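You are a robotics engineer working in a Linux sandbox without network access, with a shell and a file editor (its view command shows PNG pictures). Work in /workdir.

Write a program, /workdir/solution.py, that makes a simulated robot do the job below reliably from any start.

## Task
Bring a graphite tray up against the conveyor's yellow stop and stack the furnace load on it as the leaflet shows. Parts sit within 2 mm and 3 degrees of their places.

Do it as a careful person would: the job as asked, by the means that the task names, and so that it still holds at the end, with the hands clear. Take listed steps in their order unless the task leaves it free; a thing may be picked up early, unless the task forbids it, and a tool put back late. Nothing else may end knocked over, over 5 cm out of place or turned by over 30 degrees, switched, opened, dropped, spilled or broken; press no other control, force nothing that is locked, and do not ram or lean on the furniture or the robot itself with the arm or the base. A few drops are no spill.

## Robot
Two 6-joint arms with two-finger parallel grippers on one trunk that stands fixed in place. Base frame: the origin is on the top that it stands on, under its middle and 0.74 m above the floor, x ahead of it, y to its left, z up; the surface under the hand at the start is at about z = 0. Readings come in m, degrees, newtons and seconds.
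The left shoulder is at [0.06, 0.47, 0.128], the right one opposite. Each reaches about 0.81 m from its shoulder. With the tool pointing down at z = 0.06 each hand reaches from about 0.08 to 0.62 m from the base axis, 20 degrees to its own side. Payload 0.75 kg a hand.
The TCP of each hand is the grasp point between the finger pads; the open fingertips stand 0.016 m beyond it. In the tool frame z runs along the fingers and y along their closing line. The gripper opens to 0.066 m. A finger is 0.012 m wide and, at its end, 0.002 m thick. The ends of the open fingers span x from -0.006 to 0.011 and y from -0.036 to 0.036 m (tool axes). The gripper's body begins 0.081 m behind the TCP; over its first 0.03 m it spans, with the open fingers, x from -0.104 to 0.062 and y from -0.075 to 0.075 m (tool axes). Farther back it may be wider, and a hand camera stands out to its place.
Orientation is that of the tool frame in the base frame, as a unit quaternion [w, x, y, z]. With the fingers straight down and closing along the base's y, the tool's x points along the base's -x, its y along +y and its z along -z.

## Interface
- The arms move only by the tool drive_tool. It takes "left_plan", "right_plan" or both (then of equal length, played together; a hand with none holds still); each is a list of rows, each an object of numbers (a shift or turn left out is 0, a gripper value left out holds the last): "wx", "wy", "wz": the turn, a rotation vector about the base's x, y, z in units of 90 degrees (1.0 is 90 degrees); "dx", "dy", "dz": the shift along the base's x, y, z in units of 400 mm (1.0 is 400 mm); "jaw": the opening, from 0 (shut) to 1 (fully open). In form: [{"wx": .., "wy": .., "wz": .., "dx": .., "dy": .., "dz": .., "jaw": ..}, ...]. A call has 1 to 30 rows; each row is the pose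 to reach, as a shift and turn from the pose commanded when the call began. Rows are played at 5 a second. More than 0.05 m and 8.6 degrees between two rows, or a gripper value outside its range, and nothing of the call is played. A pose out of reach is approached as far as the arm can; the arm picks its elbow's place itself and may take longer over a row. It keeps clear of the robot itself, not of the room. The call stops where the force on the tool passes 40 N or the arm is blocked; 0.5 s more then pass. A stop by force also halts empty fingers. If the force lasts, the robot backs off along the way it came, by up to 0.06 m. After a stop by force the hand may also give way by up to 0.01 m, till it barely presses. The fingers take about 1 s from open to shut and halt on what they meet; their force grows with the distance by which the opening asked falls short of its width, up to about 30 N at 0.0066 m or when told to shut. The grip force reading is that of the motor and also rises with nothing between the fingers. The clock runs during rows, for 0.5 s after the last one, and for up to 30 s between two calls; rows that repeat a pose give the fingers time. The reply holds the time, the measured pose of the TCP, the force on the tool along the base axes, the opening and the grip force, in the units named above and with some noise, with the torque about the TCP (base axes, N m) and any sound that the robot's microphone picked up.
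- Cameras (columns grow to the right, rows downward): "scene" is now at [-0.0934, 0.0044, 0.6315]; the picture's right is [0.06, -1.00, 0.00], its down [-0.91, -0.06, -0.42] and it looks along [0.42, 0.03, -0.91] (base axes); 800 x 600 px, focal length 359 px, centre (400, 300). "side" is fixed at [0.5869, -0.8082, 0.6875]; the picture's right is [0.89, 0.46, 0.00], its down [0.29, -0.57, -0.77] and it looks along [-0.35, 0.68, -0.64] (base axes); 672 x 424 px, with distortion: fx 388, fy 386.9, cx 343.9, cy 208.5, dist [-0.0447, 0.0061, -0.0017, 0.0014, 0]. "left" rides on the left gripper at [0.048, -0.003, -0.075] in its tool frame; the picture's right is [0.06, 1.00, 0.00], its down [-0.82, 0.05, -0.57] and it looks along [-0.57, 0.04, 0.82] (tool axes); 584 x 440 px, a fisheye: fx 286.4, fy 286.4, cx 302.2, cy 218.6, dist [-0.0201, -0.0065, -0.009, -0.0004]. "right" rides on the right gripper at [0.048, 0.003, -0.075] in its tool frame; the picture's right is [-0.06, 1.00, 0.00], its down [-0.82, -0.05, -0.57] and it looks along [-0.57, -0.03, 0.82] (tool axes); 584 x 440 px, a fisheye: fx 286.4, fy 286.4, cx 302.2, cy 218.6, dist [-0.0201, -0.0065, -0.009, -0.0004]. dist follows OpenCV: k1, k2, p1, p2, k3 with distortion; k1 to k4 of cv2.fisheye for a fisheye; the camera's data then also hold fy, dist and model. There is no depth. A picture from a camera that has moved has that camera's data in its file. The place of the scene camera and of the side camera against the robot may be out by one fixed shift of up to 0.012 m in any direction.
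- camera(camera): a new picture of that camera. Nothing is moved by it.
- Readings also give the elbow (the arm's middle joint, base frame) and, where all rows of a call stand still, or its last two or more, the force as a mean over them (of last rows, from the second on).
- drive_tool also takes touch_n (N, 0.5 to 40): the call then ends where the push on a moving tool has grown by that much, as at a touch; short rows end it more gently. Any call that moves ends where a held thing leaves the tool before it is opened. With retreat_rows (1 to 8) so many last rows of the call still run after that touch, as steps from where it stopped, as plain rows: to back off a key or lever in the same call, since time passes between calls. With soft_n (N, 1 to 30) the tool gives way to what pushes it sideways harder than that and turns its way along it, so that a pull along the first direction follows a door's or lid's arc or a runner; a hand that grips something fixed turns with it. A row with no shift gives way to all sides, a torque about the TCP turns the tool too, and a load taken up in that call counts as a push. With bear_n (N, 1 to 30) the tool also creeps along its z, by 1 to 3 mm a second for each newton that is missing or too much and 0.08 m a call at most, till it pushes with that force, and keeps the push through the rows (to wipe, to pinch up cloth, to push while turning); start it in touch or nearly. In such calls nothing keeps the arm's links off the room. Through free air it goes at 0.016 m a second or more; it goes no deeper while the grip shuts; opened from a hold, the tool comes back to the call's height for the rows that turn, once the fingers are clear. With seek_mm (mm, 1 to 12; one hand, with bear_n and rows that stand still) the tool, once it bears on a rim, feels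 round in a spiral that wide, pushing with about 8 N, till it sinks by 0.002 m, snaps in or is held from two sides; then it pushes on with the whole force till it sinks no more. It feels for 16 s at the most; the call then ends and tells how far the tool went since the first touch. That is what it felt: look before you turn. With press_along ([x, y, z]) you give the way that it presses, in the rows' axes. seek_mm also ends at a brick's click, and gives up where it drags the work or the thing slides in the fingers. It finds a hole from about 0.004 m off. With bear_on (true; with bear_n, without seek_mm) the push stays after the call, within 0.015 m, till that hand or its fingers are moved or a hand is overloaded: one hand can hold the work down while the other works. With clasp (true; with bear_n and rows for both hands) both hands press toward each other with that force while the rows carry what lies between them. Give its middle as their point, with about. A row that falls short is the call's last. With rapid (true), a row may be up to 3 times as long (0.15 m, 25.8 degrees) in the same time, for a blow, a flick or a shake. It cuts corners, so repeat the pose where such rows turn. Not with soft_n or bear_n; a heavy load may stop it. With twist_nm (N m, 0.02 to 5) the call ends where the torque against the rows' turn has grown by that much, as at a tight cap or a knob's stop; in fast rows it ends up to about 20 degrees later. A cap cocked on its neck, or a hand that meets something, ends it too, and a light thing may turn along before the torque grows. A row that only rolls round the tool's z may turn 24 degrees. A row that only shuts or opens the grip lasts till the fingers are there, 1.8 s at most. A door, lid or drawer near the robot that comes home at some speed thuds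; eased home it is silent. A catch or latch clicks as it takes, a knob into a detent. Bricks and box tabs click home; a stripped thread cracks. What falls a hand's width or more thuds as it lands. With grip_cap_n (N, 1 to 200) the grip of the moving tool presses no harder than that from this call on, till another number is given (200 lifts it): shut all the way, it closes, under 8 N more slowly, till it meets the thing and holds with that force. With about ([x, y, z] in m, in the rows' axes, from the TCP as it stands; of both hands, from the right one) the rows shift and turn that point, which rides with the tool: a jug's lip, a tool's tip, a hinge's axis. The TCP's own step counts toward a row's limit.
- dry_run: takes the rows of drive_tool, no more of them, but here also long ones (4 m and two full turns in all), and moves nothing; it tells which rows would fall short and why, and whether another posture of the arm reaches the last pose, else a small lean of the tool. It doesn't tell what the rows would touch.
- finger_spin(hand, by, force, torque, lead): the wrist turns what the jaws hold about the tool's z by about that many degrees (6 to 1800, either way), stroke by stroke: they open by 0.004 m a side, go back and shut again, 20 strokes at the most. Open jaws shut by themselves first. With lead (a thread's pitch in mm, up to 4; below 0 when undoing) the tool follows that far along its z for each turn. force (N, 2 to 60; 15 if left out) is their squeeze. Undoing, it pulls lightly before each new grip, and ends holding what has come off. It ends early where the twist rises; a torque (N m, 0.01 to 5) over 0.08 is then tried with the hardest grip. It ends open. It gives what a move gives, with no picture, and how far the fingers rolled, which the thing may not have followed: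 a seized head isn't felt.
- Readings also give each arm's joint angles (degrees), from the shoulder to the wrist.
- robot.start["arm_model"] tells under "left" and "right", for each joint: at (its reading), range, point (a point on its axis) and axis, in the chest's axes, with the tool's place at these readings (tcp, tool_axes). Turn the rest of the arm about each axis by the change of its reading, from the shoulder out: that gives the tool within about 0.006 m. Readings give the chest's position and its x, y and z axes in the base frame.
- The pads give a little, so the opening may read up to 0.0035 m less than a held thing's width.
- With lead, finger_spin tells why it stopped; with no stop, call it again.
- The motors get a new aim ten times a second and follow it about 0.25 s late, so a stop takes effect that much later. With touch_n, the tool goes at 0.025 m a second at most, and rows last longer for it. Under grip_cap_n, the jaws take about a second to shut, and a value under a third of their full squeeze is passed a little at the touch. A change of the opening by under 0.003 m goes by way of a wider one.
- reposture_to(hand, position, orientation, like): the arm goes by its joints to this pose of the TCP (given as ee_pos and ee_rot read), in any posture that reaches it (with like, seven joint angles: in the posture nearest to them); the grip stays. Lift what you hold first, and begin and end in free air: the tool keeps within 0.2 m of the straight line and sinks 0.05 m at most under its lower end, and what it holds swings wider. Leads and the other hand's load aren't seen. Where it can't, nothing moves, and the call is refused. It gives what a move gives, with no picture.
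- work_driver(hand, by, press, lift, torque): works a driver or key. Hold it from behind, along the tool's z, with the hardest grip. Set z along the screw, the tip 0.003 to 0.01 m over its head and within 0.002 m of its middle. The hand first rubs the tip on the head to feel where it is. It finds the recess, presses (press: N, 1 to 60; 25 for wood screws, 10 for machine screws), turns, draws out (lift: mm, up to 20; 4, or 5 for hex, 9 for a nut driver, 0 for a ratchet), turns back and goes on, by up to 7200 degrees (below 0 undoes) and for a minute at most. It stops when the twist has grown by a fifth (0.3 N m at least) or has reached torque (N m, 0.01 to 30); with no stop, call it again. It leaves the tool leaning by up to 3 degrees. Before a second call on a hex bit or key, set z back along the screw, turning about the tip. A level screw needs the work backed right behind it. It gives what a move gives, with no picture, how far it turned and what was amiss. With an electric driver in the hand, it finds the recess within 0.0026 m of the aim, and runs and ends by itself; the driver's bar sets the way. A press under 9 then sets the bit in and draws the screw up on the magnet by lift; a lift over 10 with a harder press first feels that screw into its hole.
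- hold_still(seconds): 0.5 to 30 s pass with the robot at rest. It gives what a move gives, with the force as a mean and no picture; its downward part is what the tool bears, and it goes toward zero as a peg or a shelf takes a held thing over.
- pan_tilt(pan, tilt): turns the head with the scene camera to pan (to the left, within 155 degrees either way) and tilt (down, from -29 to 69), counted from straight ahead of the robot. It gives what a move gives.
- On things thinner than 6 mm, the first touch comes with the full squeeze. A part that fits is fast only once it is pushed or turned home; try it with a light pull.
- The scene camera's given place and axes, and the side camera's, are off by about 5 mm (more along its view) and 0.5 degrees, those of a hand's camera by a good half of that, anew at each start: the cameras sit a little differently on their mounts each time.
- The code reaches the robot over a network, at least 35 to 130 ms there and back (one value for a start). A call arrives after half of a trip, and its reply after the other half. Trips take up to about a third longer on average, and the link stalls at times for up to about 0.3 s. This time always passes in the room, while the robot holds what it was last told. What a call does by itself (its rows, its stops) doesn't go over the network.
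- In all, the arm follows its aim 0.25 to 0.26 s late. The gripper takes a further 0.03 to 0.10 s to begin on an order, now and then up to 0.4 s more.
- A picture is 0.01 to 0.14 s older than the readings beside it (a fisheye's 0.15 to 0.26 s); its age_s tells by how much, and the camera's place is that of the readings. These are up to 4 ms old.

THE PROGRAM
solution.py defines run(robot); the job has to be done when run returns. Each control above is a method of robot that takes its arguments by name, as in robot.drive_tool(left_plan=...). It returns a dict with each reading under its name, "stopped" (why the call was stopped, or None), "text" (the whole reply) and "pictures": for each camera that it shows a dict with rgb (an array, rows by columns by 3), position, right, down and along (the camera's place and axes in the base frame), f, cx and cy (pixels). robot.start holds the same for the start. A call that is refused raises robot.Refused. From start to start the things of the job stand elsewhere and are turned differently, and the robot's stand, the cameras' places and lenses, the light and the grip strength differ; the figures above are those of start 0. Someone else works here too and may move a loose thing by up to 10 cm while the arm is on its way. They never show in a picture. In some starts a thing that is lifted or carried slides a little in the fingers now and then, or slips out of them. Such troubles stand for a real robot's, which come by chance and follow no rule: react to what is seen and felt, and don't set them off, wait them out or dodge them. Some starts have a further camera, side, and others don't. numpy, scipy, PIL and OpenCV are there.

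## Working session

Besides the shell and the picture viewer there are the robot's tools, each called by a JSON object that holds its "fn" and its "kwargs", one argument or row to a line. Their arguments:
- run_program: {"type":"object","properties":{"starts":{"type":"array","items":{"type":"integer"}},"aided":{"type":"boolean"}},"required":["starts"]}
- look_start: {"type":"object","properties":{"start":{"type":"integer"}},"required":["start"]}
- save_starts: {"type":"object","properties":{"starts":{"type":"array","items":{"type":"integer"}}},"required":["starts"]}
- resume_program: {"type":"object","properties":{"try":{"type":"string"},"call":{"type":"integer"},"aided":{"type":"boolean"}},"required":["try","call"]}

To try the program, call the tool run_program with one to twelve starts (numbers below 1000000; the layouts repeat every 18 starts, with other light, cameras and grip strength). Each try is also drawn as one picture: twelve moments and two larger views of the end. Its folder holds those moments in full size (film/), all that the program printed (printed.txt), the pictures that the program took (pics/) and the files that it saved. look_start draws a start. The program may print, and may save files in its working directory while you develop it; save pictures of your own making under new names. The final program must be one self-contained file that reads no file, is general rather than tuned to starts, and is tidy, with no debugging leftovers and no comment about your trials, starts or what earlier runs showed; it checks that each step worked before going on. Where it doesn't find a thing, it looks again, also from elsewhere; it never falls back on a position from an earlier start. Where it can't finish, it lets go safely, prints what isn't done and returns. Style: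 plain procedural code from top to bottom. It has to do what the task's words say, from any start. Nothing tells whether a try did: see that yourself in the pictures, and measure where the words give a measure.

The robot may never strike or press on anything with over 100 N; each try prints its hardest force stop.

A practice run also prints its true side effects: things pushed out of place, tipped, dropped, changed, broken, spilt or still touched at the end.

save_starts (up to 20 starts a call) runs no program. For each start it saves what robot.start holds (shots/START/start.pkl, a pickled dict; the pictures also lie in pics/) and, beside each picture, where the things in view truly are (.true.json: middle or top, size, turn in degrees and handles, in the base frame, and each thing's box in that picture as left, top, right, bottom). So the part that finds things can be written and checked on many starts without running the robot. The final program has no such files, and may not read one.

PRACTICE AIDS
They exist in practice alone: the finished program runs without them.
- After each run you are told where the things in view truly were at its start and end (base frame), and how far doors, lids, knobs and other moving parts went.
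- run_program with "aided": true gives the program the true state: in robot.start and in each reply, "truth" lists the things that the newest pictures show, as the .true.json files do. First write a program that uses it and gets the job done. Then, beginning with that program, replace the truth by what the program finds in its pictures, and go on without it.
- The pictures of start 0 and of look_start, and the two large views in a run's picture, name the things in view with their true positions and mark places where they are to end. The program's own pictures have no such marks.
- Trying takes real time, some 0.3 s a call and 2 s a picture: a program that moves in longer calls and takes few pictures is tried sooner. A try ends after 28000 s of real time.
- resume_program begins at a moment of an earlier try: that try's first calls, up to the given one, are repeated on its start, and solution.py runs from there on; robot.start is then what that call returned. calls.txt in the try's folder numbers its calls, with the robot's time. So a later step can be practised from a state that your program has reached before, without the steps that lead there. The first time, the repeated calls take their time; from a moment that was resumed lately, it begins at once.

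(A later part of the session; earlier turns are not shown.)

```bash
cd /workdir && sed -n 1,350p src/d_job.py
```

```text
# ---------------------------------------------------------------- choosing grips

def cheapest(arm, poses, costs, points, solids, limit=np.inf):
    """Which of these tool poses costs least, with its strain and any tight squeeze on the way in."""
    ways = poses[:, None] @ frame(np.outer((0, 0.2, 0.55, 1), (0, 0, -HOVER)))
    costs = costs + strain(arm, joints_for(arm, ways[:, [0, -1]])).max(1)
    solids = [solid for solid in solids if distance(poses[::50, :3, 3], [solid]).min() < 0.2] + [box(-1, 1, -1, 1, -1, -2 * MM)]
    order, found = np.argsort(costs), None
    for batch in np.split(order, np.arange(8, len(order), 48)):
        if costs[batch[0]] >= limit:
            break
        room = clearance(ways[batch], points, solids).min(1)
        total = np.where(room > 0.8 * MM, costs[batch] + (np.maximum(0, 6 * MM - room) / (2 * MM)) ** 2, np.inf)
        if total.min() < limit:
            limit, found = total.min(), batch[np.argmin(total)]
    return (np.inf, None) if found is None else (limit, poses[found])


def gripping(kind, heading, tilt, roll=0.0, shift=0.0):
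    """The tool's pose in a grip on a part that stands at the origin."""
    return raised(pointing(heading, tilt, roll), SHAPES[kind].tips) @ frame(np.multiply.outer(shift, (1, 0, 0)) - (TIP_X, 0, TIP_Z))


def upright_grips(part, tilt_costs):
    """Tool poses, their costs and the width to span, given what each tilt costs afterwards."""
    heading, tilt, roll, shift = grid(np.arange(24) * 15 * DEG, np.arange(len(TILTS)), (-10 * DEG, 0, 10 * DEG), (-2 * MM, 0, 2 * MM)).T
    tilt, axis = tilt.astype(int), carry(part.pose, (0, 0, SHAPES[part.kind].tips))
    poses = frame(axis - (0, 0, SHAPES[part.kind].tips)) @ gripping(part.kind, heading, TILTS[tilt], roll, shift)
    costs = tilt_costs[tilt] + np.abs(TILTS[tilt]) / (20 * DEG) + np.abs(roll) / (5 * DEG) + np.abs(shift) / (2 * MM)
    return [(poses, costs, SHAPES[part.kind].width)]


def fallen_grips(part):
    """Grips across a fallen part, the better the more they lean toward its top, so that it can be
    stood up; and grips on its ends, with which it can only be moved."""
    shape, axis = SHAPES[part.kind], part.pose[:3, 2]
    facing_top, on_head = np.arctan2(axis[1], axis[0]), axis[2] < -0.7
    inward = frame((-TIP_X, 0, 5 * MM - TIP_Z))
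    heading, tilt, roll = grid(np.arange(0, 360, 15 if on_head else 180), np.arange(-45, 46, 5), (-15, 0, 15)).T * DEG
    across = frame(carry(part.pose, (0, 0, 3 * MM if on_head else shape.waist))) @ pointing(facing_top + heading, tilt, roll) @ inward
    grips = [(across, np.arccos(-across[:, :3, 2] @ axis) / (5 * DEG) - 9 + np.abs(roll) / (3 * DEG), 2 * shape.steps[0, 0])]
    if not on_head:
        heading, tilt = grid((-90, 90), np.arange(-40, 41, 5)).T * DEG
        ends = frame(centre_of(part)) @ pointing(facing_top + heading, tilt) @ inward
        grips.append((ends, 15 + np.abs(tilt) / (20 * DEG), shape.steps[-1, 2] + 4 * MM))
    return grips


def plan_grip(w, arm, part, tilt_costs, limit=np.inf):
    """The best grip on a part: its cost, the tool's pose and the opening."""
    best = (np.inf, None, None)
    for poses, costs, width in fallen_grips(part) if fallen(part) else upright_grips(part, tilt_costs):
        for opening in width + MM * np.array([16, 11, 7]):
            cost, pose = cheapest(arm, poses, costs, hand_points(opening), obstacles(w), min(limit, best[0]))
            if pose is not None:
                best = cost, pose, opening
    return best


def plan_release(w, arm, grip, width, target, costs=0):
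    """The cost of the best tool pose in which to set a part down on the target, and that pose."""
    poses = target @ spin(2, np.arange(48) * 7.5 * DEG) @ inv(grip)
    return cheapest(arm, poses, costs, hand_points(width + 14 * MM), obstacles(w))


def release_costs(w, arm, kind, target):
    return np.array([plan_release(w, arm, inv(gripping(kind, 0.0, tilt)), SHAPES[kind].width, target)[0] for tilt in TILTS])


def best_grip(w, parts, tilt_costs=(0 * TILTS, 0 * TILTS), per_move=3):
    """The cheapest of all grips on these parts by either arm: its cost, the arm and the part."""
    best = (np.inf, None, None)
    choices = [(2 * part.failures + per_move * part.moves + 0.5 * arm.parked, arm, part) for arm in w.arms for part in parts]
    for weight, arm, part in sorted(choices, key=lambda c: c[0] + 5 * norm(c[2].pose[:3, 3] - c[1].shoulder)):
        if norm(part.pose[:3, 3] - arm.shoulder) < 0.75:
            cost = weight + plan_grip(w, arm, part, tilt_costs[arm.index], best[0] - weight)[0]
            if cost < best[0]:
                best = cost, arm, part
    return best


def plan_aside(w, arm, taker):
    """The tool's pose with the held part on a clear spot of the table where the taker can fetch it:
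    so that the part ends upright if that can be done, else on its side, else as it was picked up."""
    part, grip = arm.holds, arm.grip
    spots = grid(np.arange(0.07, 0.5, 0.01), np.arange(-0.45, 0.3, 0.01), [0])
    room = distance(spots + (0, 0, 0.01), obstacles(w))
    reach = np.array([norm(spots[:, :2] - other.shoulder[:2], axis=1) for other in (arm, taker)])
    costs = np.maximum(0, (0.1 if arm.righting else 0.06) - room) / 0.01 + np.maximum(0, np.abs(reach - 0.38) - 0.1).sum(0) / 0.03
    costs += norm(spots[:, :2] - part.pose[:2, 3], axis=1)
    squared = grip @ spin(2, np.arctan2(-grip[1, 0], grip[1, 1]))
    leans = [lean for lean in DEG * np.arange(0, 41, 10) if lean < SHAPES[part.kind].rights] + [90 * DEG, 110 * DEG, 125 * DEG]
    stances = [squared @ inv(resting(part.kind, 0.0, sign * lean)) for lean in leans for sign in (1, -1)]
    for stance in [stance for stance in stances if stance[2, 2] < -0.6 and abs(grip[1, 2]) < 0.5] + [arm.stance]:
        whims = RANDOM.uniform(0, 2 * arm.righting, 48)
        options = [(costs[i], *plan_release(w, arm, stance, arm.opening + MM, frame(spots[i]), whims)) for i in np.argsort(costs)[:150:10]]
        _, cost, pose = min(options, key=lambda option: option[0] + option[1])
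        if cost < 8 or (stance is arm.stance and pose is not None):
            return pose
    raise Setback("there is no free spot on the table")


# ---------------------------------------------------------------- picking up and setting down

def backed_off(pose, by=HOVER):
    return pose @ frame((0, 0, -by))


def descend(w, arm, pose):
    """Comes in to this pose along the tool's axis."""
    start = backed_off(pose, 0.7 * HOVER)
    settle(w, arm, joints_for(arm, start), MM, 2, pose[:3, 2])
    drive(w, arm, straight(arm, start, backed_off(pose, 2 * MM), 5 * MM))
    miss = tool_at(arm)[:3, 3] - pose[:3, 3]
    if norm(np.cross(miss, pose[:3, 2])) > 5 * MM or miss[2] > 9 * MM:
        raise Setback(f"the {arm.name} hand did not get to its grip")
    if miss[2] > 1.5 * MM:
        dip(w, arm, miss[2] - 0.5 * MM)


def close_on(w, arm, thing, narrowest, widest):
    """Shuts the jaws, which bring the thing between them into line, and checks what they hold.
    Notes its pose in the tool's frame (`grip`) and that of the ground below it (`stance`)."""
    opening = arm.opening
    set_jaws(w, arm, 0)
    if not narrowest < arm.opening < widest:
        set_jaws(w, arm, opening)
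        raise Setback(f"the {arm.name} hand missed the {thing.kind}")
    grip, pivot = inv(tool_at(arm)) @ thing.pose, frame((TIP_X, 0, TIP_Z))
    if abs(grip[1, 2]) < 0.5:
        grip = pivot @ frame(turn=np.cross(grip[:3, 2], (0, -grip[1, 2], 0))) @ inv(pivot) @ grip
        grip[1, 3] = 0
    lowest = carry(thing.pose, thing_points(thing.kind))[:, 2].min()
    arm.stance, arm.righting = inv(tool_at(arm)) @ frame(np.r_[thing.pose[:2, 3], lowest]), fallen(thing)
    arm.holds, arm.grip, arm.grasp, thing.held = thing, grip, grip, True


def let_go(w, arm, play=15.5 * MM):
    thing, arm.holds, arm.grip = arm.holds, None, None
    thing.held = False
    set_jaws(w, arm, arm.opening + play)


def withdraw(w, arm):
    """Draws the hand straight back, edging away from anything that it or its load would graze."""
    here, points, solids = tool_at(arm), moving_points(arm, arm.opening), obstacles(w)
    sides = frame(np.vstack([(0, 0, 0), hoop(4 * MM, 2 * MM, 8)])[:9 if arm.holds else 1]) @ here
    if arm.holds and arm.righting:
        sides = raised(sides, 8 * MM)
    room = clearance(sides[:, None] @ frame(np.outer((0.2, 0.5, 0.75, 1), (0, 0, -HOVER))), points, solids).min(1)
    side = sides[np.argmax(np.minimum(room, 4 * MM))]
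    drive(w, arm, np.vstack([straight(arm, here, side), straight(arm, side, backed_off(side))]))


def measure_grip(w, arm, pic):
    """Finds from a picture how the held part sits in the fingers, if it can be made out. A picture
    is least sure of distance, so the height at which it was gripped counts too, unless it has slid."""
    part, tool = arm.holds, tool_at(arm)
    sigmas = part_sigmas(2.5 * MM, 2.5 * MM, 4 * DEG)
    fit = fit_thing(w, pic, part.kind, part.pose, sigmas)
    if fit.match < 0.62:
        pads = tool @ frame((TIP_X, 0, TIP_Z - 4 * MM))
        slides = [pads @ frame((x * MM, 0, z * MM), (0, turn * DEG, 0)) @ inv(pads)
                  for x, z, turn in product((-5, 0, 5), (0, 5), (-14, 0, 14))]
        fit = max([fit] + [fit_thing(w, pic, part.kind, slide @ part.pose, sigmas) for slide in slides], key=lambda f: f.evidence)
    if fit.match < 0.5:
        return False
    middle = (0, 0, SHAPES[part.kind].tips + 4 * MM)
    sight = carry(fit.pose, middle) - pic.pose[:3, 3]
    rise = (carry(fit.pose, middle) - carry(tool @ arm.grasp, middle)) @ fit.pose[:3, 2]
    if abs(rise) > 2.2 * MM:
        arm.grasp, rise = inv(tool) @ fit.pose, 0
    part.pose = frame(-0.5 * rise * sight / (sight @ fit.pose[:3, 2])) @ fit.pose
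    arm.grip = inv(tool) @ part.pose
    return True


def pick(w, arm, part, tilt_costs=0 * TILTS):
    """Picks a part up after a close look, for it may have been moved. Which way a fallen one points
    shows only from straight above."""
    kind, was_fallen = part.kind, fallen(part)
    part.failures += 1
    for looks in range(4):
        _, pose, opening = plan_grip(w, arm, part, tilt_costs)
        if pose is None:
            raise Setback(f"there is no grip on the {kind}")
        move = inv(tool_at(arm)) @ backed_off(pose)
        if looks and norm(move[:3, 3]) < 20 * MM and norm(turn_of(move)) < 8 * DEG:
            break
        if was_fallen and not looks:
            pic = look_at(w, [arm], centre_of(part), 0.16, RANDOM.uniform(-45, 45) * DEG)
            if pic:
                note_parts(w, pic)
        else:
            go(w, arm, joints_for(arm, backed_off(pose)), None if looks else FULL_OPENING)
            arm.bias += 0.6 * (joints_for(arm, backed_off(pose)) - arm.joints)
            if not was_fallen:
                note_parts(w, photo(w, arm))
        if part.kind != kind or fallen(part) != was_fallen or not any(part is other for other in w.parts):
            raise Setback(f"the {kind} is no longer where it was")
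    else:
        go(w, arm, joints_for(arm, backed_off(pose)))
    set_jaws(w, arm, opening)
    descend(w, arm, pose)
    width = SHAPES[kind].width
    close_on(w, arm, part, *((10 * MM, opening - 4 * MM) if was_fallen else (width - 5 * MM, width + 2 * MM)))
    withdraw(w, arm)
    if not was_fallen and not measure_grip(w, arm, photo(w, arm)):
        raise Setback(f"the {kind} cannot be made out in the fingers")
    part.failures -= 1


def lower_onto(w, arm, target, gap, tolerance):
    """Lines the held thing up this far above its target and lowers it. Gives how high it stays."""
    goal = joints_for(arm, raised(target, gap) @ inv(arm.grip))
    settle(w, arm, dipped(arm, goal, -5 * MM), tolerance, 8)
    dip(w, arm, arm.holds.pose[2, 3] - target[2, 3] + 4 * MM)
    return arm.holds.pose[2, 3] - target[2, 3]


def carry_over(w, arm, pose):
    goal = joints_for(arm, raised(pose, 35 * MM))
    go(w, arm, goal)
    arm.bias += 0.6 * (goal - arm.joints)


def put_aside(w, arm, taker):
    """Sets the held part down on the table. One that had fallen is looked at again afterwards."""
    part, pose = arm.holds, plan_aside(w, arm, taker)
    target = pose @ arm.grip
    carry_over(w, arm, pose)
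    if not arm.righting:
        measure_grip(w, arm, photo(w, arm))
    lower_onto(w, arm, target, 3 * MM * arm.righting, 2 * MM)
    relax(w, arm)
    let_go(w, arm)
    part.pose, part.span, part.moves = frame(np.r_[part.pose[:2, 3], 0]), 0.3, part.moves + 1
    withdraw(w, arm)
    if arm.righting:
        forget(w, part)
        count = len(w.parts)
        seek_parts(w, lambda: len(w.parts) > count, 0.15)


def move_aside(w, parts, taker=None):
    """Moves whichever of these parts is easiest to grip to a clear spot, if any can be gripped."""
    _, arm, part = best_grip(w, parts)
    if arm:
        pick(w, arm, part)
        put_aside(w, arm, taker or w.arms[1])
    return arm is not None


def make_room(w):
    """Moves the parts that the finished stack would put out of reach."""
    stack = placed(w.conveyor, [box(-TRAY_X, TRAY_X, 0, 2 * TRAY_Y, 0, STACK_TOP)])
    bare = Record(**{**vars(w), "parts": [], "reserved": stack})
    for _ in range(8):
        near = [part for part in loose_parts(w) if part.kind != "ring" and distance([part.pose[:3, 3]], stack)[0] < 0.11]
        if not move_aside(w, [part for part in near if fallen(part) or best_grip(bare, [part], per_move=0)[0] > 5 + 2 * part.failures]):
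            return


# ---------------------------------------------------------------- loading a tray

def places_on(tray, kind):
    return [Record(kind=kind, tray=tray, seat=frame(xy + (-RECESS,)), part=None, failures=0) for xy in (SEATS if kind == "post" else POCKETS)]


def seat(w, arm, place):
    """Sets the held part into its pocket or seat; how deep it goes tells whether it is in."""
    part, tray = arm.holds, place.tray
    pose = plan_release(w, arm, arm.grip, SHAPES[part.kind].width, tray.pose @ place.seat)[1]
    if pose is None:
        raise Setback(f"the {part.kind} cannot be set down as it is held")
    turn = inv(tray.pose @ place.seat) @ pose @ arm.grip
    carry_over(w, arm, pose)
    for tries in range(4):
        if tries:
            shift_tool(w, arm, (0, 0, 20 * MM))
        doubt_tray(w, tray, 0.7 * MM, 0.2 * DEG)
        pic = photo(w, arm)
        if not measure_grip(w, arm, pic) or (tray.index not in pic.trays and not place.failures):
            place.failures += 1
            raise Setback(f"the {part.kind} or its place cannot be made out")
        if lower_onto(w, arm, pic.trays.get(tray.index, tray.pose) @ place.seat @ turn, RECESS, 0.35 * MM) < 0.8 * RECESS:
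            break
    else:
        place.failures += 1
        if place.failures % 2:
            raise Setback(f"the {part.kind} does not go into its place")
    relax(w, arm)
    let_go(w, arm)
    part.place, place.part = place, part
    withdraw(w, arm)
    check_seated(w, place, photo(w, arm))


def check_seated(w, place, pic):
    """A part that has not gone in leans on the rim. A doubtful one is looked at from more sides,
    and one that is not right counts as loose again."""
    part, errors = place.part, []
    for turn in (None, 60 * DEG, -60 * DEG, 0.0):
        if turn is not None:
            pic = look_at(w, w.arms, centre_of(part), 0.15, turn)
        if pic:
            target = pic.trays.get(place.tray.index, place.tray.pose) @ place.seat
            fit = fit_thing(w, pic, place.kind, target, part_sigmas(1.5 * MM, 1.5 * MM, 4 * DEG), part)
            if fit.sight > 0.45 and fit.match > 0.55:
                error = inv(target) @ fit.pose
                errors.append(np.r_[error[:2, 2] / (3.6 * DEG), error[:2, 3] / (2.5 * MM)].reshape(2, 2))
        if errors and norm(np.mean(errors, 0), axis=1).max() < (0.65, 0.8, 1, 1)[len(errors) - 1]:
            return True
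    part.place, place.part, part.span = None, None, np.inf
    if errors:
        part.pose = fit.pose
    else:
        forget(w, part)
    return False


def inspect(w, places):
    """Looks over a tray: where it lies, whether its parts are seated, and whether others lie on it."""
    tray = places[0].tray
    for half in (-1, 1):
        doubt_tray(w, tray, 1.5 * MM, 0.5 * DEG)
        pic = look_at(w, w.arms, carry(tray.pose, (0, half * 0.06, 0)), 0.19, RANDOM.uniform(-20, 20) * DEG)
        if not pic or tray.index not in pic.trays:
            refind_tray(w, tray)
            continue
        for place in places:
            if place.part and half * (place.seat[1, 3] + MM) > 0:
                check_seated(w, place, pic)
        note_parts(w, pic)


def fill(w, place):
    """Takes a part to the place, or else does what has to come first: clears the conveyor of strays,
    finds a part, stands it up, hands it on to the other arm, or moves its neighbours."""
    if move_aside(w, [part for part in loose_parts(w) if centre_of(part)[2] > BELT_TOP]):
        return
    parts = [part for part in loose_parts(w) if part.kind == place.kind]
    if not parts:
        for part in loose_parts(w):
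            part.span = np.inf
        if not seek_parts(w, lambda: any(part.kind == place.kind for part in loose_parts(w))):
            raise Setback(f"a {place.kind} is missing")
        return
    upright = [part for part in parts if not fallen(part)]
    costs = [release_costs(w, arm, place.kind, place.tray.pose @ place.seat) for arm in w.arms]
```

```bash
cd /workdir && sed -n 351,680p src/d_job.py; cat hooks.py expfull.py mk.sh
```

```text
    taker = min(w.arms, key=lambda arm: costs[arm.index].min())
    direct, arm, part = best_grip(w, upright, costs, per_move=0)
    if direct < best_grip(w, upright)[0] + costs[taker.index].min() + 3:
        pick(w, arm, part, costs[arm.index])
        seat(w, arm, place)
    elif np.isinf(costs[taker.index].min()):
        raise Setback(f"the place of a {place.kind} cannot be reached")
    elif not move_aside(w, upright, taker) and not move_aside(w, parts, taker):
        if not move_aside(w, [other for other in loose_parts(w) if any(norm(centre_of(other) - centre_of(part)) < 0.1 for part in parts)]):
            for part in parts:
                forget(w, part)
            raise Setback(f"no {place.kind} can be gripped")


def load(w, places):
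    """Fills the places in their order, and ends with a look that finds them all right."""
    if any(place.part or place.failures for place in places):
        inspect(w, places)
    for _ in range(3):
        empty = [place for place in places if not place.part]
        for place in empty:
            for _ in range(8):
                if not place.part:
                    fill(w, place)
            if not place.part:
                raise Setback(f"a {place.kind} could not be placed")
        if not empty:
            return
        inspect(w, places)
    raise Setback("the parts do not stay in their places")


# ---------------------------------------------------------------- the trays
# The left hand carries them. It sees little past its load, so the right hand's camera guides it.

def on_belt(along):
    """A tray's place in the middle of the belt, in the conveyor's frame."""
    return frame((0, along, BELT_TOP + TRAY_THICK))


def tray_error(target, tray):
    """How far the tray's worst corner is from its place: across the belt, along it, and in height."""
    corners = np.c_[SEATS, np.zeros(4)]
    return np.abs(carry(inv(target) @ tray.pose, corners) - corners).max(0)


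def stand_watch(w):
    """Sets the right hand where it sees the stop and is out of the left hand's way."""
    right = w.arms[1]
    goal = joints_for(right, w.conveyor @ frame((0, -0.065, 0.155)) @ pointing(-90 * DEG, -42 * DEG))
    if np.abs(right.joints - goal).max() > 3 * DEG:
        go(w, right, goal, FULL_OPENING)


def sight_tray(w, tray, place):
    """Measures the tray from the watching hand. Gives where a place on the conveyor lies against it."""
    pic = photo(w, w.arms[1])
    if tray.index not in pic.trays:
        raise Setback("the tray cannot be made out")
    return tray.pose @ inv(pic.trays[tray.index]) @ pic.conveyor @ place


def take_tray(w, tray):
    """Grips a tray across the middle of its handle, after a last look at whether it is still there."""
    left, grip = w.arms[0], raised(pointing(-90 * DEG, 0.0), 6 * MM) @ frame((-TIP_X, 0, -TIP_Z))
    for _ in range(3):
        stand_watch(w)
        photo(w, w.arms[1])
        travel(w, left, joints_for(left, backed_off(tray.pose @ grip)), FULL_OPENING)
        doubt_tray(w, tray, 3 * MM, DEG, MM, 0.5 * DEG)
        pic = photo(w, left)
        if tray.index in pic.trays:
            break
        refind_tray(w, tray)
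    else:
        raise Setback("the tray cannot be made out")
    set_jaws(w, left, 2 * HANDLE_X + 18 * MM)
    descend(w, left, pic.trays[tray.index] @ grip)
    doubt_tray(w, tray, 1.5 * MM, 0.5 * DEG)
    if tray.index not in photo(w, left).trays:
        raise Setback("the tray is no longer where it was")
    left.unloaded = left.bias.copy()
    close_on(w, left, tray, 2 * HANDLE_X - 4 * MM, 2 * HANDLE_X + 3 * MM)
    guide(w, raised(tray.pose, 18 * MM), 4 * MM)


def guide(w, pose, stride=8 * MM):
    """Takes the held tray straight to this pose, learning how far its weight bends the arm."""
    left = w.arms[0]
    goal = joints_for(left, pose @ inv(left.grip))
    drive(w, left, np.vstack([straight(left, tool_at(left), tool_at(left, goal), stride), goal]))
    left.bias += 0.7 * (goal - left.joints)


def carry_tray(w, tray, place, height):
    """Brings the held tray, level and clear of all below it, to at least this height above a place."""
    target = w.conveyor @ place
    level = max(carry(tray.pose, thing_points("tray"))[:, 2].max() + 22 * MM, target[2, 3] + height)
    guide(w, frame(np.r_[tray.pose[:2, 3], level], turn_of(target)), 4 * MM)
    guide(w, frame(np.r_[target[:2, 3], level], turn_of(target)))


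def release_tray(w, tray):
    left = w.arms[0]
    relax(w, left)
    let_go(w, left, 24 * MM)
    left.bias = left.unloaded
    withdraw(w, left)
    doubt_tray(w, tray, 2 * MM, DEG, 2 * MM, DEG)
    for arm in w.arms[::-1]:
        photo(w, arm)


def set_on_belt(w, tray):
    """Sets the held tray down: the lower one just short of the stop, the upper one at the far end."""
    place = on_belt(TRAY_Y + 7 * MM if tray is w.lower else BELT_END - TRAY_Y - 25 * MM)
    carry_tray(w, tray, place, 22 * MM)
    guide(w, raised(w.conveyor @ place, 22 * MM), 4 * MM)
    pic = photo(w, w.arms[1])
    lower_onto(w, w.arms[0], (pic.conveyor if tray.index in pic.trays else w.conveyor) @ place, 5 * MM, 0.6 * MM)
    release_tray(w, tray)


def push_tray(w, tray, way):
    """Pushes the tray by its handle with the shut fingertips, step by step: across the belt to its
    middle, or along it until it stands still under a firm push."""
    left, direction = w.arms[0], w.conveyor[:3, :3] @ way
    contact = carry(tray.pose, -way * (HANDLE_X + 6 * MM, HANDLE_Y + 6 * MM, 0) + (0, 0, 9 * MM))
    pose = frame(contact) @ pointing(np.arctan2(direction[1], direction[0]), 20 * DEG) @ frame((2.4 * MM, 0, -TIP_Z))
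    if np.isinf(strain(left, joints_for(left, pose))):
        raise Setback("the tray cannot be pushed")
    travel(w, left, joints_for(left, backed_off(pose)), 0)
    descend(w, left, pose)
    step, remaining = 5 * MM, np.inf
    for _ in range(40):
        drive(w, left, straight(left, pose, frame(step * direction) @ pose, 2.5 * MM))
        pose, before = frame(step * direction) @ pose, remaining
        force = -direction @ left.reading["left_ft_force"]
        doubt_tray(w, tray, max(step, 2 * MM), 0.7 * DEG)
        remaining = -(inv(sight_tray(w, tray, on_belt(TRAY_Y))) @ tray.pose)[:3, 3] @ way
        blocked = force > (15 if before - remaining < 0.4 * MM else 24) or (pose - tool_at(left))[:3, 3] @ direction > 20 * MM
        if blocked or way[0] and remaining < 0.5 * MM:
            break
        step = np.clip(remaining, (1 if way[0] else 2.5) * MM, 8 * MM)
    here = tool_at(left)
    drive(w, left, straight(left, here, frame(-6 * MM * direction) @ here, 3 * MM))
    withdraw(w, left)


def square_up(w):
    """Makes the lower tray lie in the middle of the belt and against the stop."""
    tray = w.lower
    stand_watch(w)
    for pushes in range(6):
        doubt_tray(w, tray, 2 * MM, 0.7 * DEG)
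        across, gap = (inv(sight_tray(w, tray, on_belt(TRAY_Y))) @ tray.pose)[:2, 3]
        if abs(across) > (1.2 + 0.2 * pushes) * MM and gap < 10 * MM:
            push_tray(w, tray, np.array([-np.sign(across), 0, 0]))
        elif gap > (0.7 + 0.25 * pushes) * MM:
            push_tray(w, tray, np.array([0, -1, 0]))
        else:
            return
    raise Setback("the tray does not lie against the stop")


def bring_to_stop(w):
    error = tray_error(w.conveyor @ on_belt(TRAY_Y), w.lower)
    if error[1] > 15 * MM or error[2] > 3 * MM:
        take_tray(w, w.lower)
        set_on_belt(w, w.lower)
    square_up(w)


def stack_tray(w):
    """Lowers the upper tray onto the posts, so that their pins come up through its corner holes."""
    tray, place = w.upper, inv(w.conveyor) @ raised(w.lower.pose, STOREY)
    take_tray(w, tray)
    carry_tray(w, tray, place, 32 * MM)
    for _ in range(4):
        guide(w, raised(sight_tray(w, tray, place), 20 * MM), 4 * MM)
        lower_onto(w, w.arms[0], sight_tray(w, tray, place), PIN, 0.6 * MM)
        if tray_error(sight_tray(w, tray, place), tray)[2] < 2.5 * MM:
            break
    release_tray(w, tray)
    if not is_stacked(w):
        raise Setback("the upper tray does not sit on the posts")


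def is_stacked(w):
    return (tray_error(raised(w.lower.pose, STOREY), w.upper) < (4 * MM, 4 * MM, 3 * MM)).all()


# ---------------------------------------------------------------- the job

def new_world(robot):
    start = robot.start
    w = Record(robot=robot, arms=[new_arm(start, "left", 0), new_arm(start, "right", 1)], trays=[], parts=[], reserved=[],
               conveyor=frame((0, 0, -1)), card=frame((0, 0, -1)), doubt=np.eye(51) * 1e-10,
               begun=False, upset=False, setbacks=0, last_seen=None, lost_tray=None)
    mast = hull(np.vstack([hoop(0.035, 0, 8) + end for end in ((0, 0, 0.1), (-0.12, 0, 0.6))]))
    w.fixtures = [box(LIMIT_AHEAD, 2, -2, 2, 0, 2), box(-2, 2, LIMIT_LEFT, 2, 0.06, 2), drum(0.055, 0, 0.06), drum(0.042, 0, 0.14), mast]
    for arm in w.arms:
        w.fixtures += placed(frame(arm.shoulder * (1, 1, 0)), [drum(0.105, 0, 0.02), drum(0.075, 0, 0.18)])
        renew_doubt(w, 18 * arm.index, arm_doubt())
    return w


def get_bearings(w):
    """Finds the conveyor, the trays and the leaflet, and calibrates both arms."""
    left, right = w.arms
    for arm in w.arms:
        park(w, arm)
    w.trays = []
    find_conveyor(w)
    pics = calibrate(w, left, [(0.04, 0.28, 0, -7), (0.06, 0.21, 50, -7), (0.08, 0.21, -40, 7), (0.3, 0.24, 30, -22), (0.5, 0.24, -60, -15)])
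    pics += calibrate(w, right, [(0.04, 0.28, 0, -7), (0.06, 0.21, -50, -7), (0.08, 0.21, 40, 7), (0.0, 0.19, 90, -15)])
    for arm in (right, left):
        pics.append(look_at(w, [arm], carry(w.card, (0.03, 0, 0.1)), 0.3, -heading_to(arm, w.card[:3, 3]), 22 * DEG))
        if find_card(w, [pic for pic in pics if pic and pic.fitted]):
            break
    if len(w.trays) < 2:
        raise Setback("the two trays were not found")
    w.lower, w.upper = sorted(w.trays, key=lambda tray: norm(tray.pose[:2, 3] - w.conveyor[:2, 3]))


def survey(w):
    w.last_seen = carry(w.conveyor, (0, -0.1, 0))
    seek_parts(w, lambda: not lacking_kinds(w))
    w.begun = True


def build_storey(w, places):
    """Loads the lower tray and sets the upper one on it. That goes back to the belt if it lies askew."""
    if is_stacked(w):
        return
    if tray_error(w.conveyor @ on_belt(carry(inv(w.conveyor), w.upper.pose[:3, 3])[1]), w.upper)[2] > 5 * MM:
        take_tray(w, w.upper)
        set_on_belt(w, w.upper)
    load(w, places)
    make_room(w)
    square_up(w)
    stack_tray(w)


def recover(w):
    """After a setback: empties the hands, draws them clear, and looks for whatever has gone astray."""
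    for arm in w.arms:
        thing = arm.holds
        if has_slipped(arm):
            arm.holds, thing.held = None, False
            if thing.kind == "tray":
                w.lost_tray, arm.bias = thing, arm.unloaded
            else:
                forget(w, thing)
        elif thing and thing.kind == "tray":
            set_on_belt(w, thing)
        if clearance(tool_at(arm), moving_points(arm, arm.opening), obstacles(w) + [loose_parts_layer()]) < 10 * MM:
            withdraw(w, arm)
        if arm.holds:
            put_aside(w, arm, w.arms[1])
    if w.lost_tray:
        refind_tray(w, w.lost_tray)
        w.lost_tray = None
    if w.begun:
        seek_parts(w, lambda: not lacking_kinds(w), 0.2)


def attempt(w, step, *arguments):
    """Does a step, and after a setback recovers and does what is left of it."""
    while True:
        try:
            if w.upset:
                recover(w)
                w.upset = False
            return step(w, *arguments)
        except (Setback, w.robot.Refused) as setback:
            print(f"Setback: {setback}.")
            w.upset, w.setbacks = True, w.setbacks + 1
            if w.setbacks > MOST_SETBACKS:
                raise Setback(setback) from None


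def clear_hands(w):
    """Sets down whatever is still held and parks both arms."""
    for arm in w.arms:
        for _ in range(3):
            try:
                if has_slipped(arm):
                    let_go(w, arm)
                elif arm.holds and arm.holds.kind == "tray":
                    set_on_belt(w, arm.holds)
                elif arm.holds:
                    put_aside(w, arm, arm)
                park(w, arm)
                break
            except (Setback, w.robot.Refused) as setback:
                print(f"Setback: {setback}.")


def run(robot):
    w = new_world(robot)
    to_do = ["bringing a tray to the stop", "loading it and stacking the second tray", "loading the bushes"]
    try:
        attempt(w, get_bearings)
        attempt(w, survey)
        attempt(w, make_room)
        attempt(w, bring_to_stop)
        to_do.pop(0)
        attempt(w, build_storey, places_on(w.lower, "ring") + places_on(w.lower, "post"))
        to_do.pop(0)
        attempt(w, load, places_on(w.upper, "bush"))
        to_do.pop(0)
    except Setback as setback:
        print(f"Giving up: {setback}.")
    clear_hands(w)
    print("Not done: " + "; ".join(to_do) + "." if to_do else "The load is stacked against the stop.")
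"""Development prints, patched over the program's functions."""
import numpy as np, time
np.set_printoptions(suppress=True,precision=2,linewidth=200)
def install(M,robot):
    def wrap(name,after,before=None):
        f=getattr(M,name,None)
        if f is None: return
        def g(*a,**k):
            if before: before(*a,**k)
            r=f(*a,**k)
            if after: after(r,*a,**k)
            return r
        setattr(M,name,g)
    def P(*a): print(f'[{robot.n} {robot.t:.0f}s]',*a,flush=True)
    M.P=P; D=np.degrees; mm=lambda p:p[:3,3]*1000
    def truth(name,near):
        c=[t for t in (robot.truth or []) if name in t['name']]
        if not c: return None
        t=min(c,key=lambda t:np.linalg.norm(np.array(t['centre'])-near[:3]))
        return ([round(1000*v) for v in t['centre']],t['tilt'],t['yaw']) if np.hypot(*(np.array(t['centre'][:2])-near[:2]))<0.03 else None
    M.truth=truth
    def desc(p): return f"{p.kind}({','.join(str(round(v*1000)) for v in M.centre_of(p))} lean {D(M.lean_of(p.pose)):.0f} to {D(np.arctan2(p.pose[1,2],p.pose[0,2])):.0f})"
    M.desc=desc
    def ph(pic,w,arm):
        pic.n=robot.n
        P('photo',arm.name,pic.fitted,'off',(M.carry(w.conveyor@M.inv(pic.conveyor),M.tool_at(arm)[:3,3])*1000-mm(M.tool_at(arm))).round(1) if pic.fitted else '',pic.matched/(pic.shown+1e-9),pic.shown.astype(int),{k:(mm(M.inv(pic.conveyor)@v),D(M.turn_of(M.inv(pic.conveyor)@v))) for k,v in pic.trays.items()}.__repr__().replace('array','')) if hasattr(pic,'matched') else P('photo',arm.name)
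    wrap('photo',ph)
    def cal(r,w,arm,v): P('CAL',arm.name,[int(100*p.matched[0]/p.shown[0]) for p in r],D(arm.offsets),'mount',mm(arm.mount),'base',(M.carry(arm.base,arm.shoulder)-arm.shoulder)*1000,D(M.turn_of(arm.base)))
    wrap('calibrate',cal)
    wrap('find_conveyor',lambda r,w:P('conveyor',mm(w.conveyor),D(M.turn_of(w.conveyor))))
    wrap('find_card',lambda r,w,p:P('card',r,mm(w.card),D(M.turn_of(w.card))))
    wrap('note_parts',lambda r,w,p:P('parts',len(w.parts),''.join(sorted(q.kind[0] for q in M.loose_parts(w))),*[f'ODD {desc(q)} {truth(q.kind,M.centre_of(q))}' for q in M.loose_parts(w) if M.fallen(q) or q.pose[2,3]>.02]))
    def tv(r,w,arm,goal,o=None): P('travel',arm.name,mm(M.tool_at(arm,goal)),'q',D(goal).round(),'miss',D(arm.joints-goal))
    wrap('travel',tv)
    n0=[0]
    def st0(*a,**k): n0[0]=robot.n
    def st(r,w,arm,goal,*a,**k): P('settle',robot.n-n0[0],'miss',mm(M.tool_at(arm))-mm(M.tool_at(arm,goal)),'bias',D(arm.bias))
    wrap('settle',st,st0)
    wrap('descend',lambda r,w,arm,pose:P('descend miss',mm(M.tool_at(arm))-mm(pose),D(M.turn_of(M.tool_at(arm)@M.inv(pose))),'tilt',round(180-D(M.lean_of(pose)))))
    wrap('close_on',lambda r,w,arm,t,*a:P('CLOSED',t.kind,round(arm.opening*1000,1),'grip',mm(arm.grip),arm.grip[:3,2]))
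    wrap('pick',None,lambda w,arm,part,*a:P('PICK',arm.name,desc(part),truth(part.kind,M.centre_of(part))))
    wrap('measure_grip',lambda r,w,arm,pic:P('inhand',r,mm(arm.grip),D(arm.grip[:2,2]),'grasp',mm(arm.grasp)))
    def lo(r,w,arm,target,*a):
        P('LOWERED',arm.holds.kind,mm(arm.holds.pose)-mm(target),'lean',D(arm.holds.pose[:2,2]),'tool',round(180-D(M.lean_of(M.tool_at(arm)))),'F',arm.reading[arm.name+'_ft_force'])
    wrap('lower_onto',lo)
    oft=M.fit_thing; fits=[]
    def ft(w,pic,kind,pose,*a):
        r=oft(w,pic,kind,pose,*a); fits.append((r,pose)); del fits[:-6]; return r
    M.fit_thing=ft
    def cs(r,w,place,pic):
        P('SEATED?',r,place.kind,mm(place.seat)[:2],*[f'[{f.sight:.2f} {f.match:.2f} {mm(M.inv(t)@f.pose).round(1)} {D((M.inv(t)@f.pose)[:2,2]).round(1)}]' for f,t in fits],truth(place.kind,mm(place.tray.pose@place.seat)/1000+(0,0,.01)))
    wrap('check_seated',cs,lambda *a:fits.clear())
    wrap('guide',lambda r,w,p,*a:P('guided',mm(w.arms[0].holds.pose)-mm(p),D(M.turn_of(w.arms[0].holds.pose@M.inv(p))),'bias',D(w.arms[0].bias)))
    wrap('sight_tray',lambda r,w,t,p:P('SIGHT',mm(M.inv(r)@t.pose),D(M.turn_of(M.inv(r)@t.pose)),'tool',mm(M.tool_at(w.arms[0])),'F',w.arms[0].reading['left_ft_force'],truth('tray',t.pose[:3,3])))
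    wrap('release_tray',lambda r,w,t:P('TRAY SET',mm(M.inv(w.conveyor)@t.pose),D(M.turn_of(M.inv(w.conveyor)@t.pose)),truth('tray',t.pose[:3,3])))
    wrap('refind_tray',lambda r,w,t:P('REFOUND',mm(t.pose),D(M.turn_of(t.pose)),truth('tray',t.pose[:3,3])))
    wrap('push_tray',None,lambda w,t,way:P('PUSH',way))
    wrap('put_aside',lambda r,w,arm,t:P('ASIDE'))
    wrap('recover',lambda r,w:P('RECOVERED',len(w.parts)))
    wrap('inspect',None,lambda w,p:P('INSPECT'))
    wrap('survey',lambda r,w:P('SURVEY',len(w.parts),''.join(sorted(q.kind[0] for q in w.parts))))
    for s in ('make_room','square_up','stack_tray'): wrap(s,None,lambda w,s=s:P(s.upper()))
def job(M,robot):
    M.run(robot)
# usage: mk.sh experiment.py  -> solution.py that runs a frozen copy of main.py with logging
cd /workdir; sh build.sh; n=$(date +%H%M%S); mkdir -p frozen/$n; cp main.py hooks.py dbg.py frozen/$n/; cp $1 frozen/$n/exp.py
cat > solution.py <<EOT
import os; os.environ['OMP_NUM_THREADS']='1'; os.environ['OPENBLAS_NUM_THREADS']='1'
import sys, traceback; sys.path.insert(0,'/workdir/frozen/$n')
import main, hooks, dbg, exp, cv2
cv2.setNumThreads(1)
def run(robot):
    r=dbg.Tap(robot); out=sys.stdout; sys.stdout=open('log.txt','w'); hooks.install(main,r)
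    try: exp.job(main,r)
    except Exception: traceback.print_exc(file=sys.stdout)
    sys.stdout.close(); sys.stdout=out
    print(''.join(l[:150] for l in open('log.txt').readlines()[-2:]))
EOT
```

```bash
cd /workdir && cat tmp/sn.py tmp/ov.py tmp/dump2.py ed.py dbg.py; ls runs | tail -20; ls tmp/snap/*|head -5; cat tmp/st3.py | head -60
```

```text
from ov import *
import pickle,glob
def snap(run,n):
    n,v,p,truth,stack=pickle.load(open(f'/workdir/tmp/snap/{run}/{n}.pkl','rb'))
    w=M.Record(**v); old=M.Record(**p); arm=old.arm
    pic=M.develop(old.lens,arm); pic.__dict__.update(p); pic.n=n; pic.truth=truth; pic.stack=stack
    return w,pic
def numbers(run): return sorted(int(f.split('/')[-1][:-4]) for f in glob.glob(f'/workdir/tmp/snap/{run}/*.pkl'))
def crop(pic,im,k,point,half=45):
    c=(M.pixels_of(pic,point)*k).astype(int); h=half*k
    return cv2.warpAffine(im,np.float32([[1,0,h-c[0]],[0,1,h-c[1]]]),(2*h,2*h))
def label(im,s):
    for i,l in enumerate(s.split('\n')): cv2.putText(im,l,(3,12+13*i),0,.4,(255,255,0),1)
    return im
import os; os.environ['OMP_NUM_THREADS']='1'
import sys; sys.path.insert(0,'/workdir')
import numpy as np, cv2, main as M, dbg, hooks, importlib
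from main import MM,DEG,inv,carry,frame,norm
np.set_printoptions(suppress=True,precision=2,linewidth=200)
def overlay(pic,items,k=1,gamma=.7):
    im=cv2.resize((255*(pic.rgb/255)**gamma).astype(np.uint8),None,fx=k,fy=k,interpolation=cv2.INTER_CUBIC)
    for pose,f,col in items:
        e=f(carry(inv(pose),pic.pose[:3,3])); e=e[e[:,7]>0]
        for p in M.pixels_of(pic,carry(pose,M.middles(e))):
            if abs(p).max()<2000: cv2.circle(im,tuple(np.round(p*k+(k-1)/2).astype(int).tolist()),0 if k<2 else 1,col,-1)
    return im
def sheet(tiles,cols,name='tmp/m.png'):
    tiles=tiles+[tiles[0]*0]*(-len(tiles)%cols)
    cv2.imwrite(name,np.vstack([np.hstack(tiles[i:i+cols]) for i in range(0,len(tiles),cols)])[...,::-1])
def replay(run,exp,on_photo,quiet=True):
    import io,contextlib
    importlib.reload(M)
    r=dbg.Replay(run); hooks.install(M,r); op=M.photo
    def photo(w,arm):
        pic=op(w,arm); on_photo(w,arm,pic,r); return pic
    M.photo=photo
    with contextlib.redirect_stdout(io.StringIO() if quiet else sys.stdout):
        try: importlib.import_module(exp).job(M,r)
        except (dbg.End,M.Setback) as e: print('END',e,file=sys.stderr)
# replays a run with its frozen code; stores a snapshot of the world before each fit_scene made by photo()
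import os; os.environ['OMP_NUM_THREADS']='1'
import sys,pickle,copy,io,contextlib,re,cv2
run=sys.argv[1]; fz=re.search(r"frozen/\d+",open(run+'/solution.py').read()).group(0); sys.path.insert(0,'/workdir/'+fz)
import main as M,dbg,exp,hooks,numpy as np
cv2.setNumThreads(1)
r=dbg.Replay(run); hooks.install(M,r); op=M.photo; d='tmp/snap/'+run.rstrip('/').split('/')[-1]; os.makedirs(d,exist_ok=True); limit=int(sys.argv[2]) if len(sys.argv)>2 else 1e9
def ph(w,arm):
    if r.n>limit: raise dbg.End('limit')
    pic=op(w,arm)
    v={k:x for k,x in vars(w).items() if k!='robot'}; p={k:x for k,x in vars(pic).items() if k not in('soft','rays','inside','classes')}
    stack=[f.function for f in __import__('inspect').stack(0)[1:7] if f.function not in('g','attempt')]
    pickle.dump((r.n,v,p,r.truth,stack),open(f'{d}/{r.n}.pkl','wb')); return pic
M.photo=ph
with contextlib.redirect_stdout(io.StringIO()):
    try: exp.job(M,r)
    except (dbg.End,M.Setback) as e: print('END',str(e)[:50],file=sys.stderr)
def sub(f,a,b,n=1):
    f='/workdir/src/'+f if '/' not in f else f
    s=open(f).read(); assert a in s,(f,a); assert n==0 or s.count(a)==n,(s.count(a),a); open(f,'w').write(s.replace(a,b))
"""Development wrapper: records replies so that a run can be replayed offline."""
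import pickle, time, sys, os, traceback, numpy as np, cv2
class Tap:
    def __init__(s, robot):
        s._r=robot; s.start=robot.start; s.Refused=robot.Refused; s.n=0; s.t=0; s.f=open('calls.pkl','wb'); s._put('start',{},robot.start); s.truth=robot.start.get('truth')
    def _put(s,name,kw,r):
        r=dict(r)
        if r.get('pictures'): r['pictures']={k:{**p,'rgb':cv2.imencode('.png',np.asarray(p['rgb']))[1]} for k,p in r['pictures'].items()}
        pickle.dump((name,kw,r),s.f); s.f.flush()
    def __getattr__(s,name):
        def call(**kw):
            r=getattr(s._r,name)(**kw); s.n+=1; s.t=r.get('t',s.t); s.truth=r.get('truth',s.truth); s._put(name,kw,r); return r
        return call
def calls(folder):
    f=open(folder+'/calls.pkl','rb')
    while True:
        try: name,kw,r=pickle.load(f)
        except Exception: return
        if r.get('pictures'): r['pictures']={k:{**p,'rgb':cv2.imdecode(p['rgb'],1)} for k,p in r['pictures'].items()}
        yield name,kw,r
class End(BaseException): pass
class Replay:
    class Refused(Exception): pass
    def __init__(s,folder):
        s.it=calls(folder); s.start=next(s.it)[2]; s.n=0; s.t=0; s.truth=s.start.get('truth')
    def __getattr__(s,name):
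        def call(**kw):
            try: n,k,r=next(s.it)
            except StopIteration: raise End('end')
            if n!=name: raise End(f'diverged at {s.n}: {name} vs {n}')
            s.n+=1; s.t=r.get('t',s.t); s.truth=r.get('truth',s.truth); return r
        return call
008_start5
009_start1
009_start2
009_start4
009_start5
010_start1
010_start2
010_start4
010_start5
011_start1
011_start4
011_start5
012_start36
012_start40
012_start41
012_start43
013_start36
013_start40
013_start41
013_start43
tmp/snap/013_start36:
10.pkl
106.pkl
109.pkl
116.pkl
from sn import *
import time,collections
rng=np.random.default_rng(1); res=collections.Counter(); tiles=[]
oi=M.identify
for run in sys.argv[1:]:
    for n in numbers(run):
        w,pic=snap(run,n)
        if not pic.fitted or pic.arm.holds or n<100 or (run=='013_start40' and n>330): continue
        if pic.stack[0] not in('look_at','pick'): continue
        pl=[p for p in w.parts if p.place]
        if not pl: continue
        c=np.array([M.centre_of(p) for p in pl]); ok=M.open_view(w,pic,c)&(norm(c-pic.pose[:3,3],axis=1)<.3)
        if not ok.any(): continue
        p=pl[rng.choice(np.flatnonzero(ok))]; M.forget(w,p); t=time.time()
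        before=len(w.parts); M.note_parts(w,pic)
        new=[q for q in M.loose_parts(w) if M.centre_of(q)[2]>.04]
        hit=[q for q in new if norm(M.centre_of(q)-M.centre_of(p))<.012]
        r='none' if not hit else 'ok' if hit[0].kind==p.kind and not M.fallen(hit[0]) else 'wrong'
        res[p.kind,r]+=1; res['false']+=len(new)-len(hit); res['lost']+=before-(len(w.parts)-len(new))
        if r!='ok' or len(new)>1: print(run,n,p.kind,r,[(q.kind,round(np.degrees(M.lean_of(q.pose))),M.centre_of(q).round(3)) for q in new],f'span {norm(M.centre_of(p)-pic.pose[:3,3]):.2f} t {time.time()-t:.1f}')
print(res)
```

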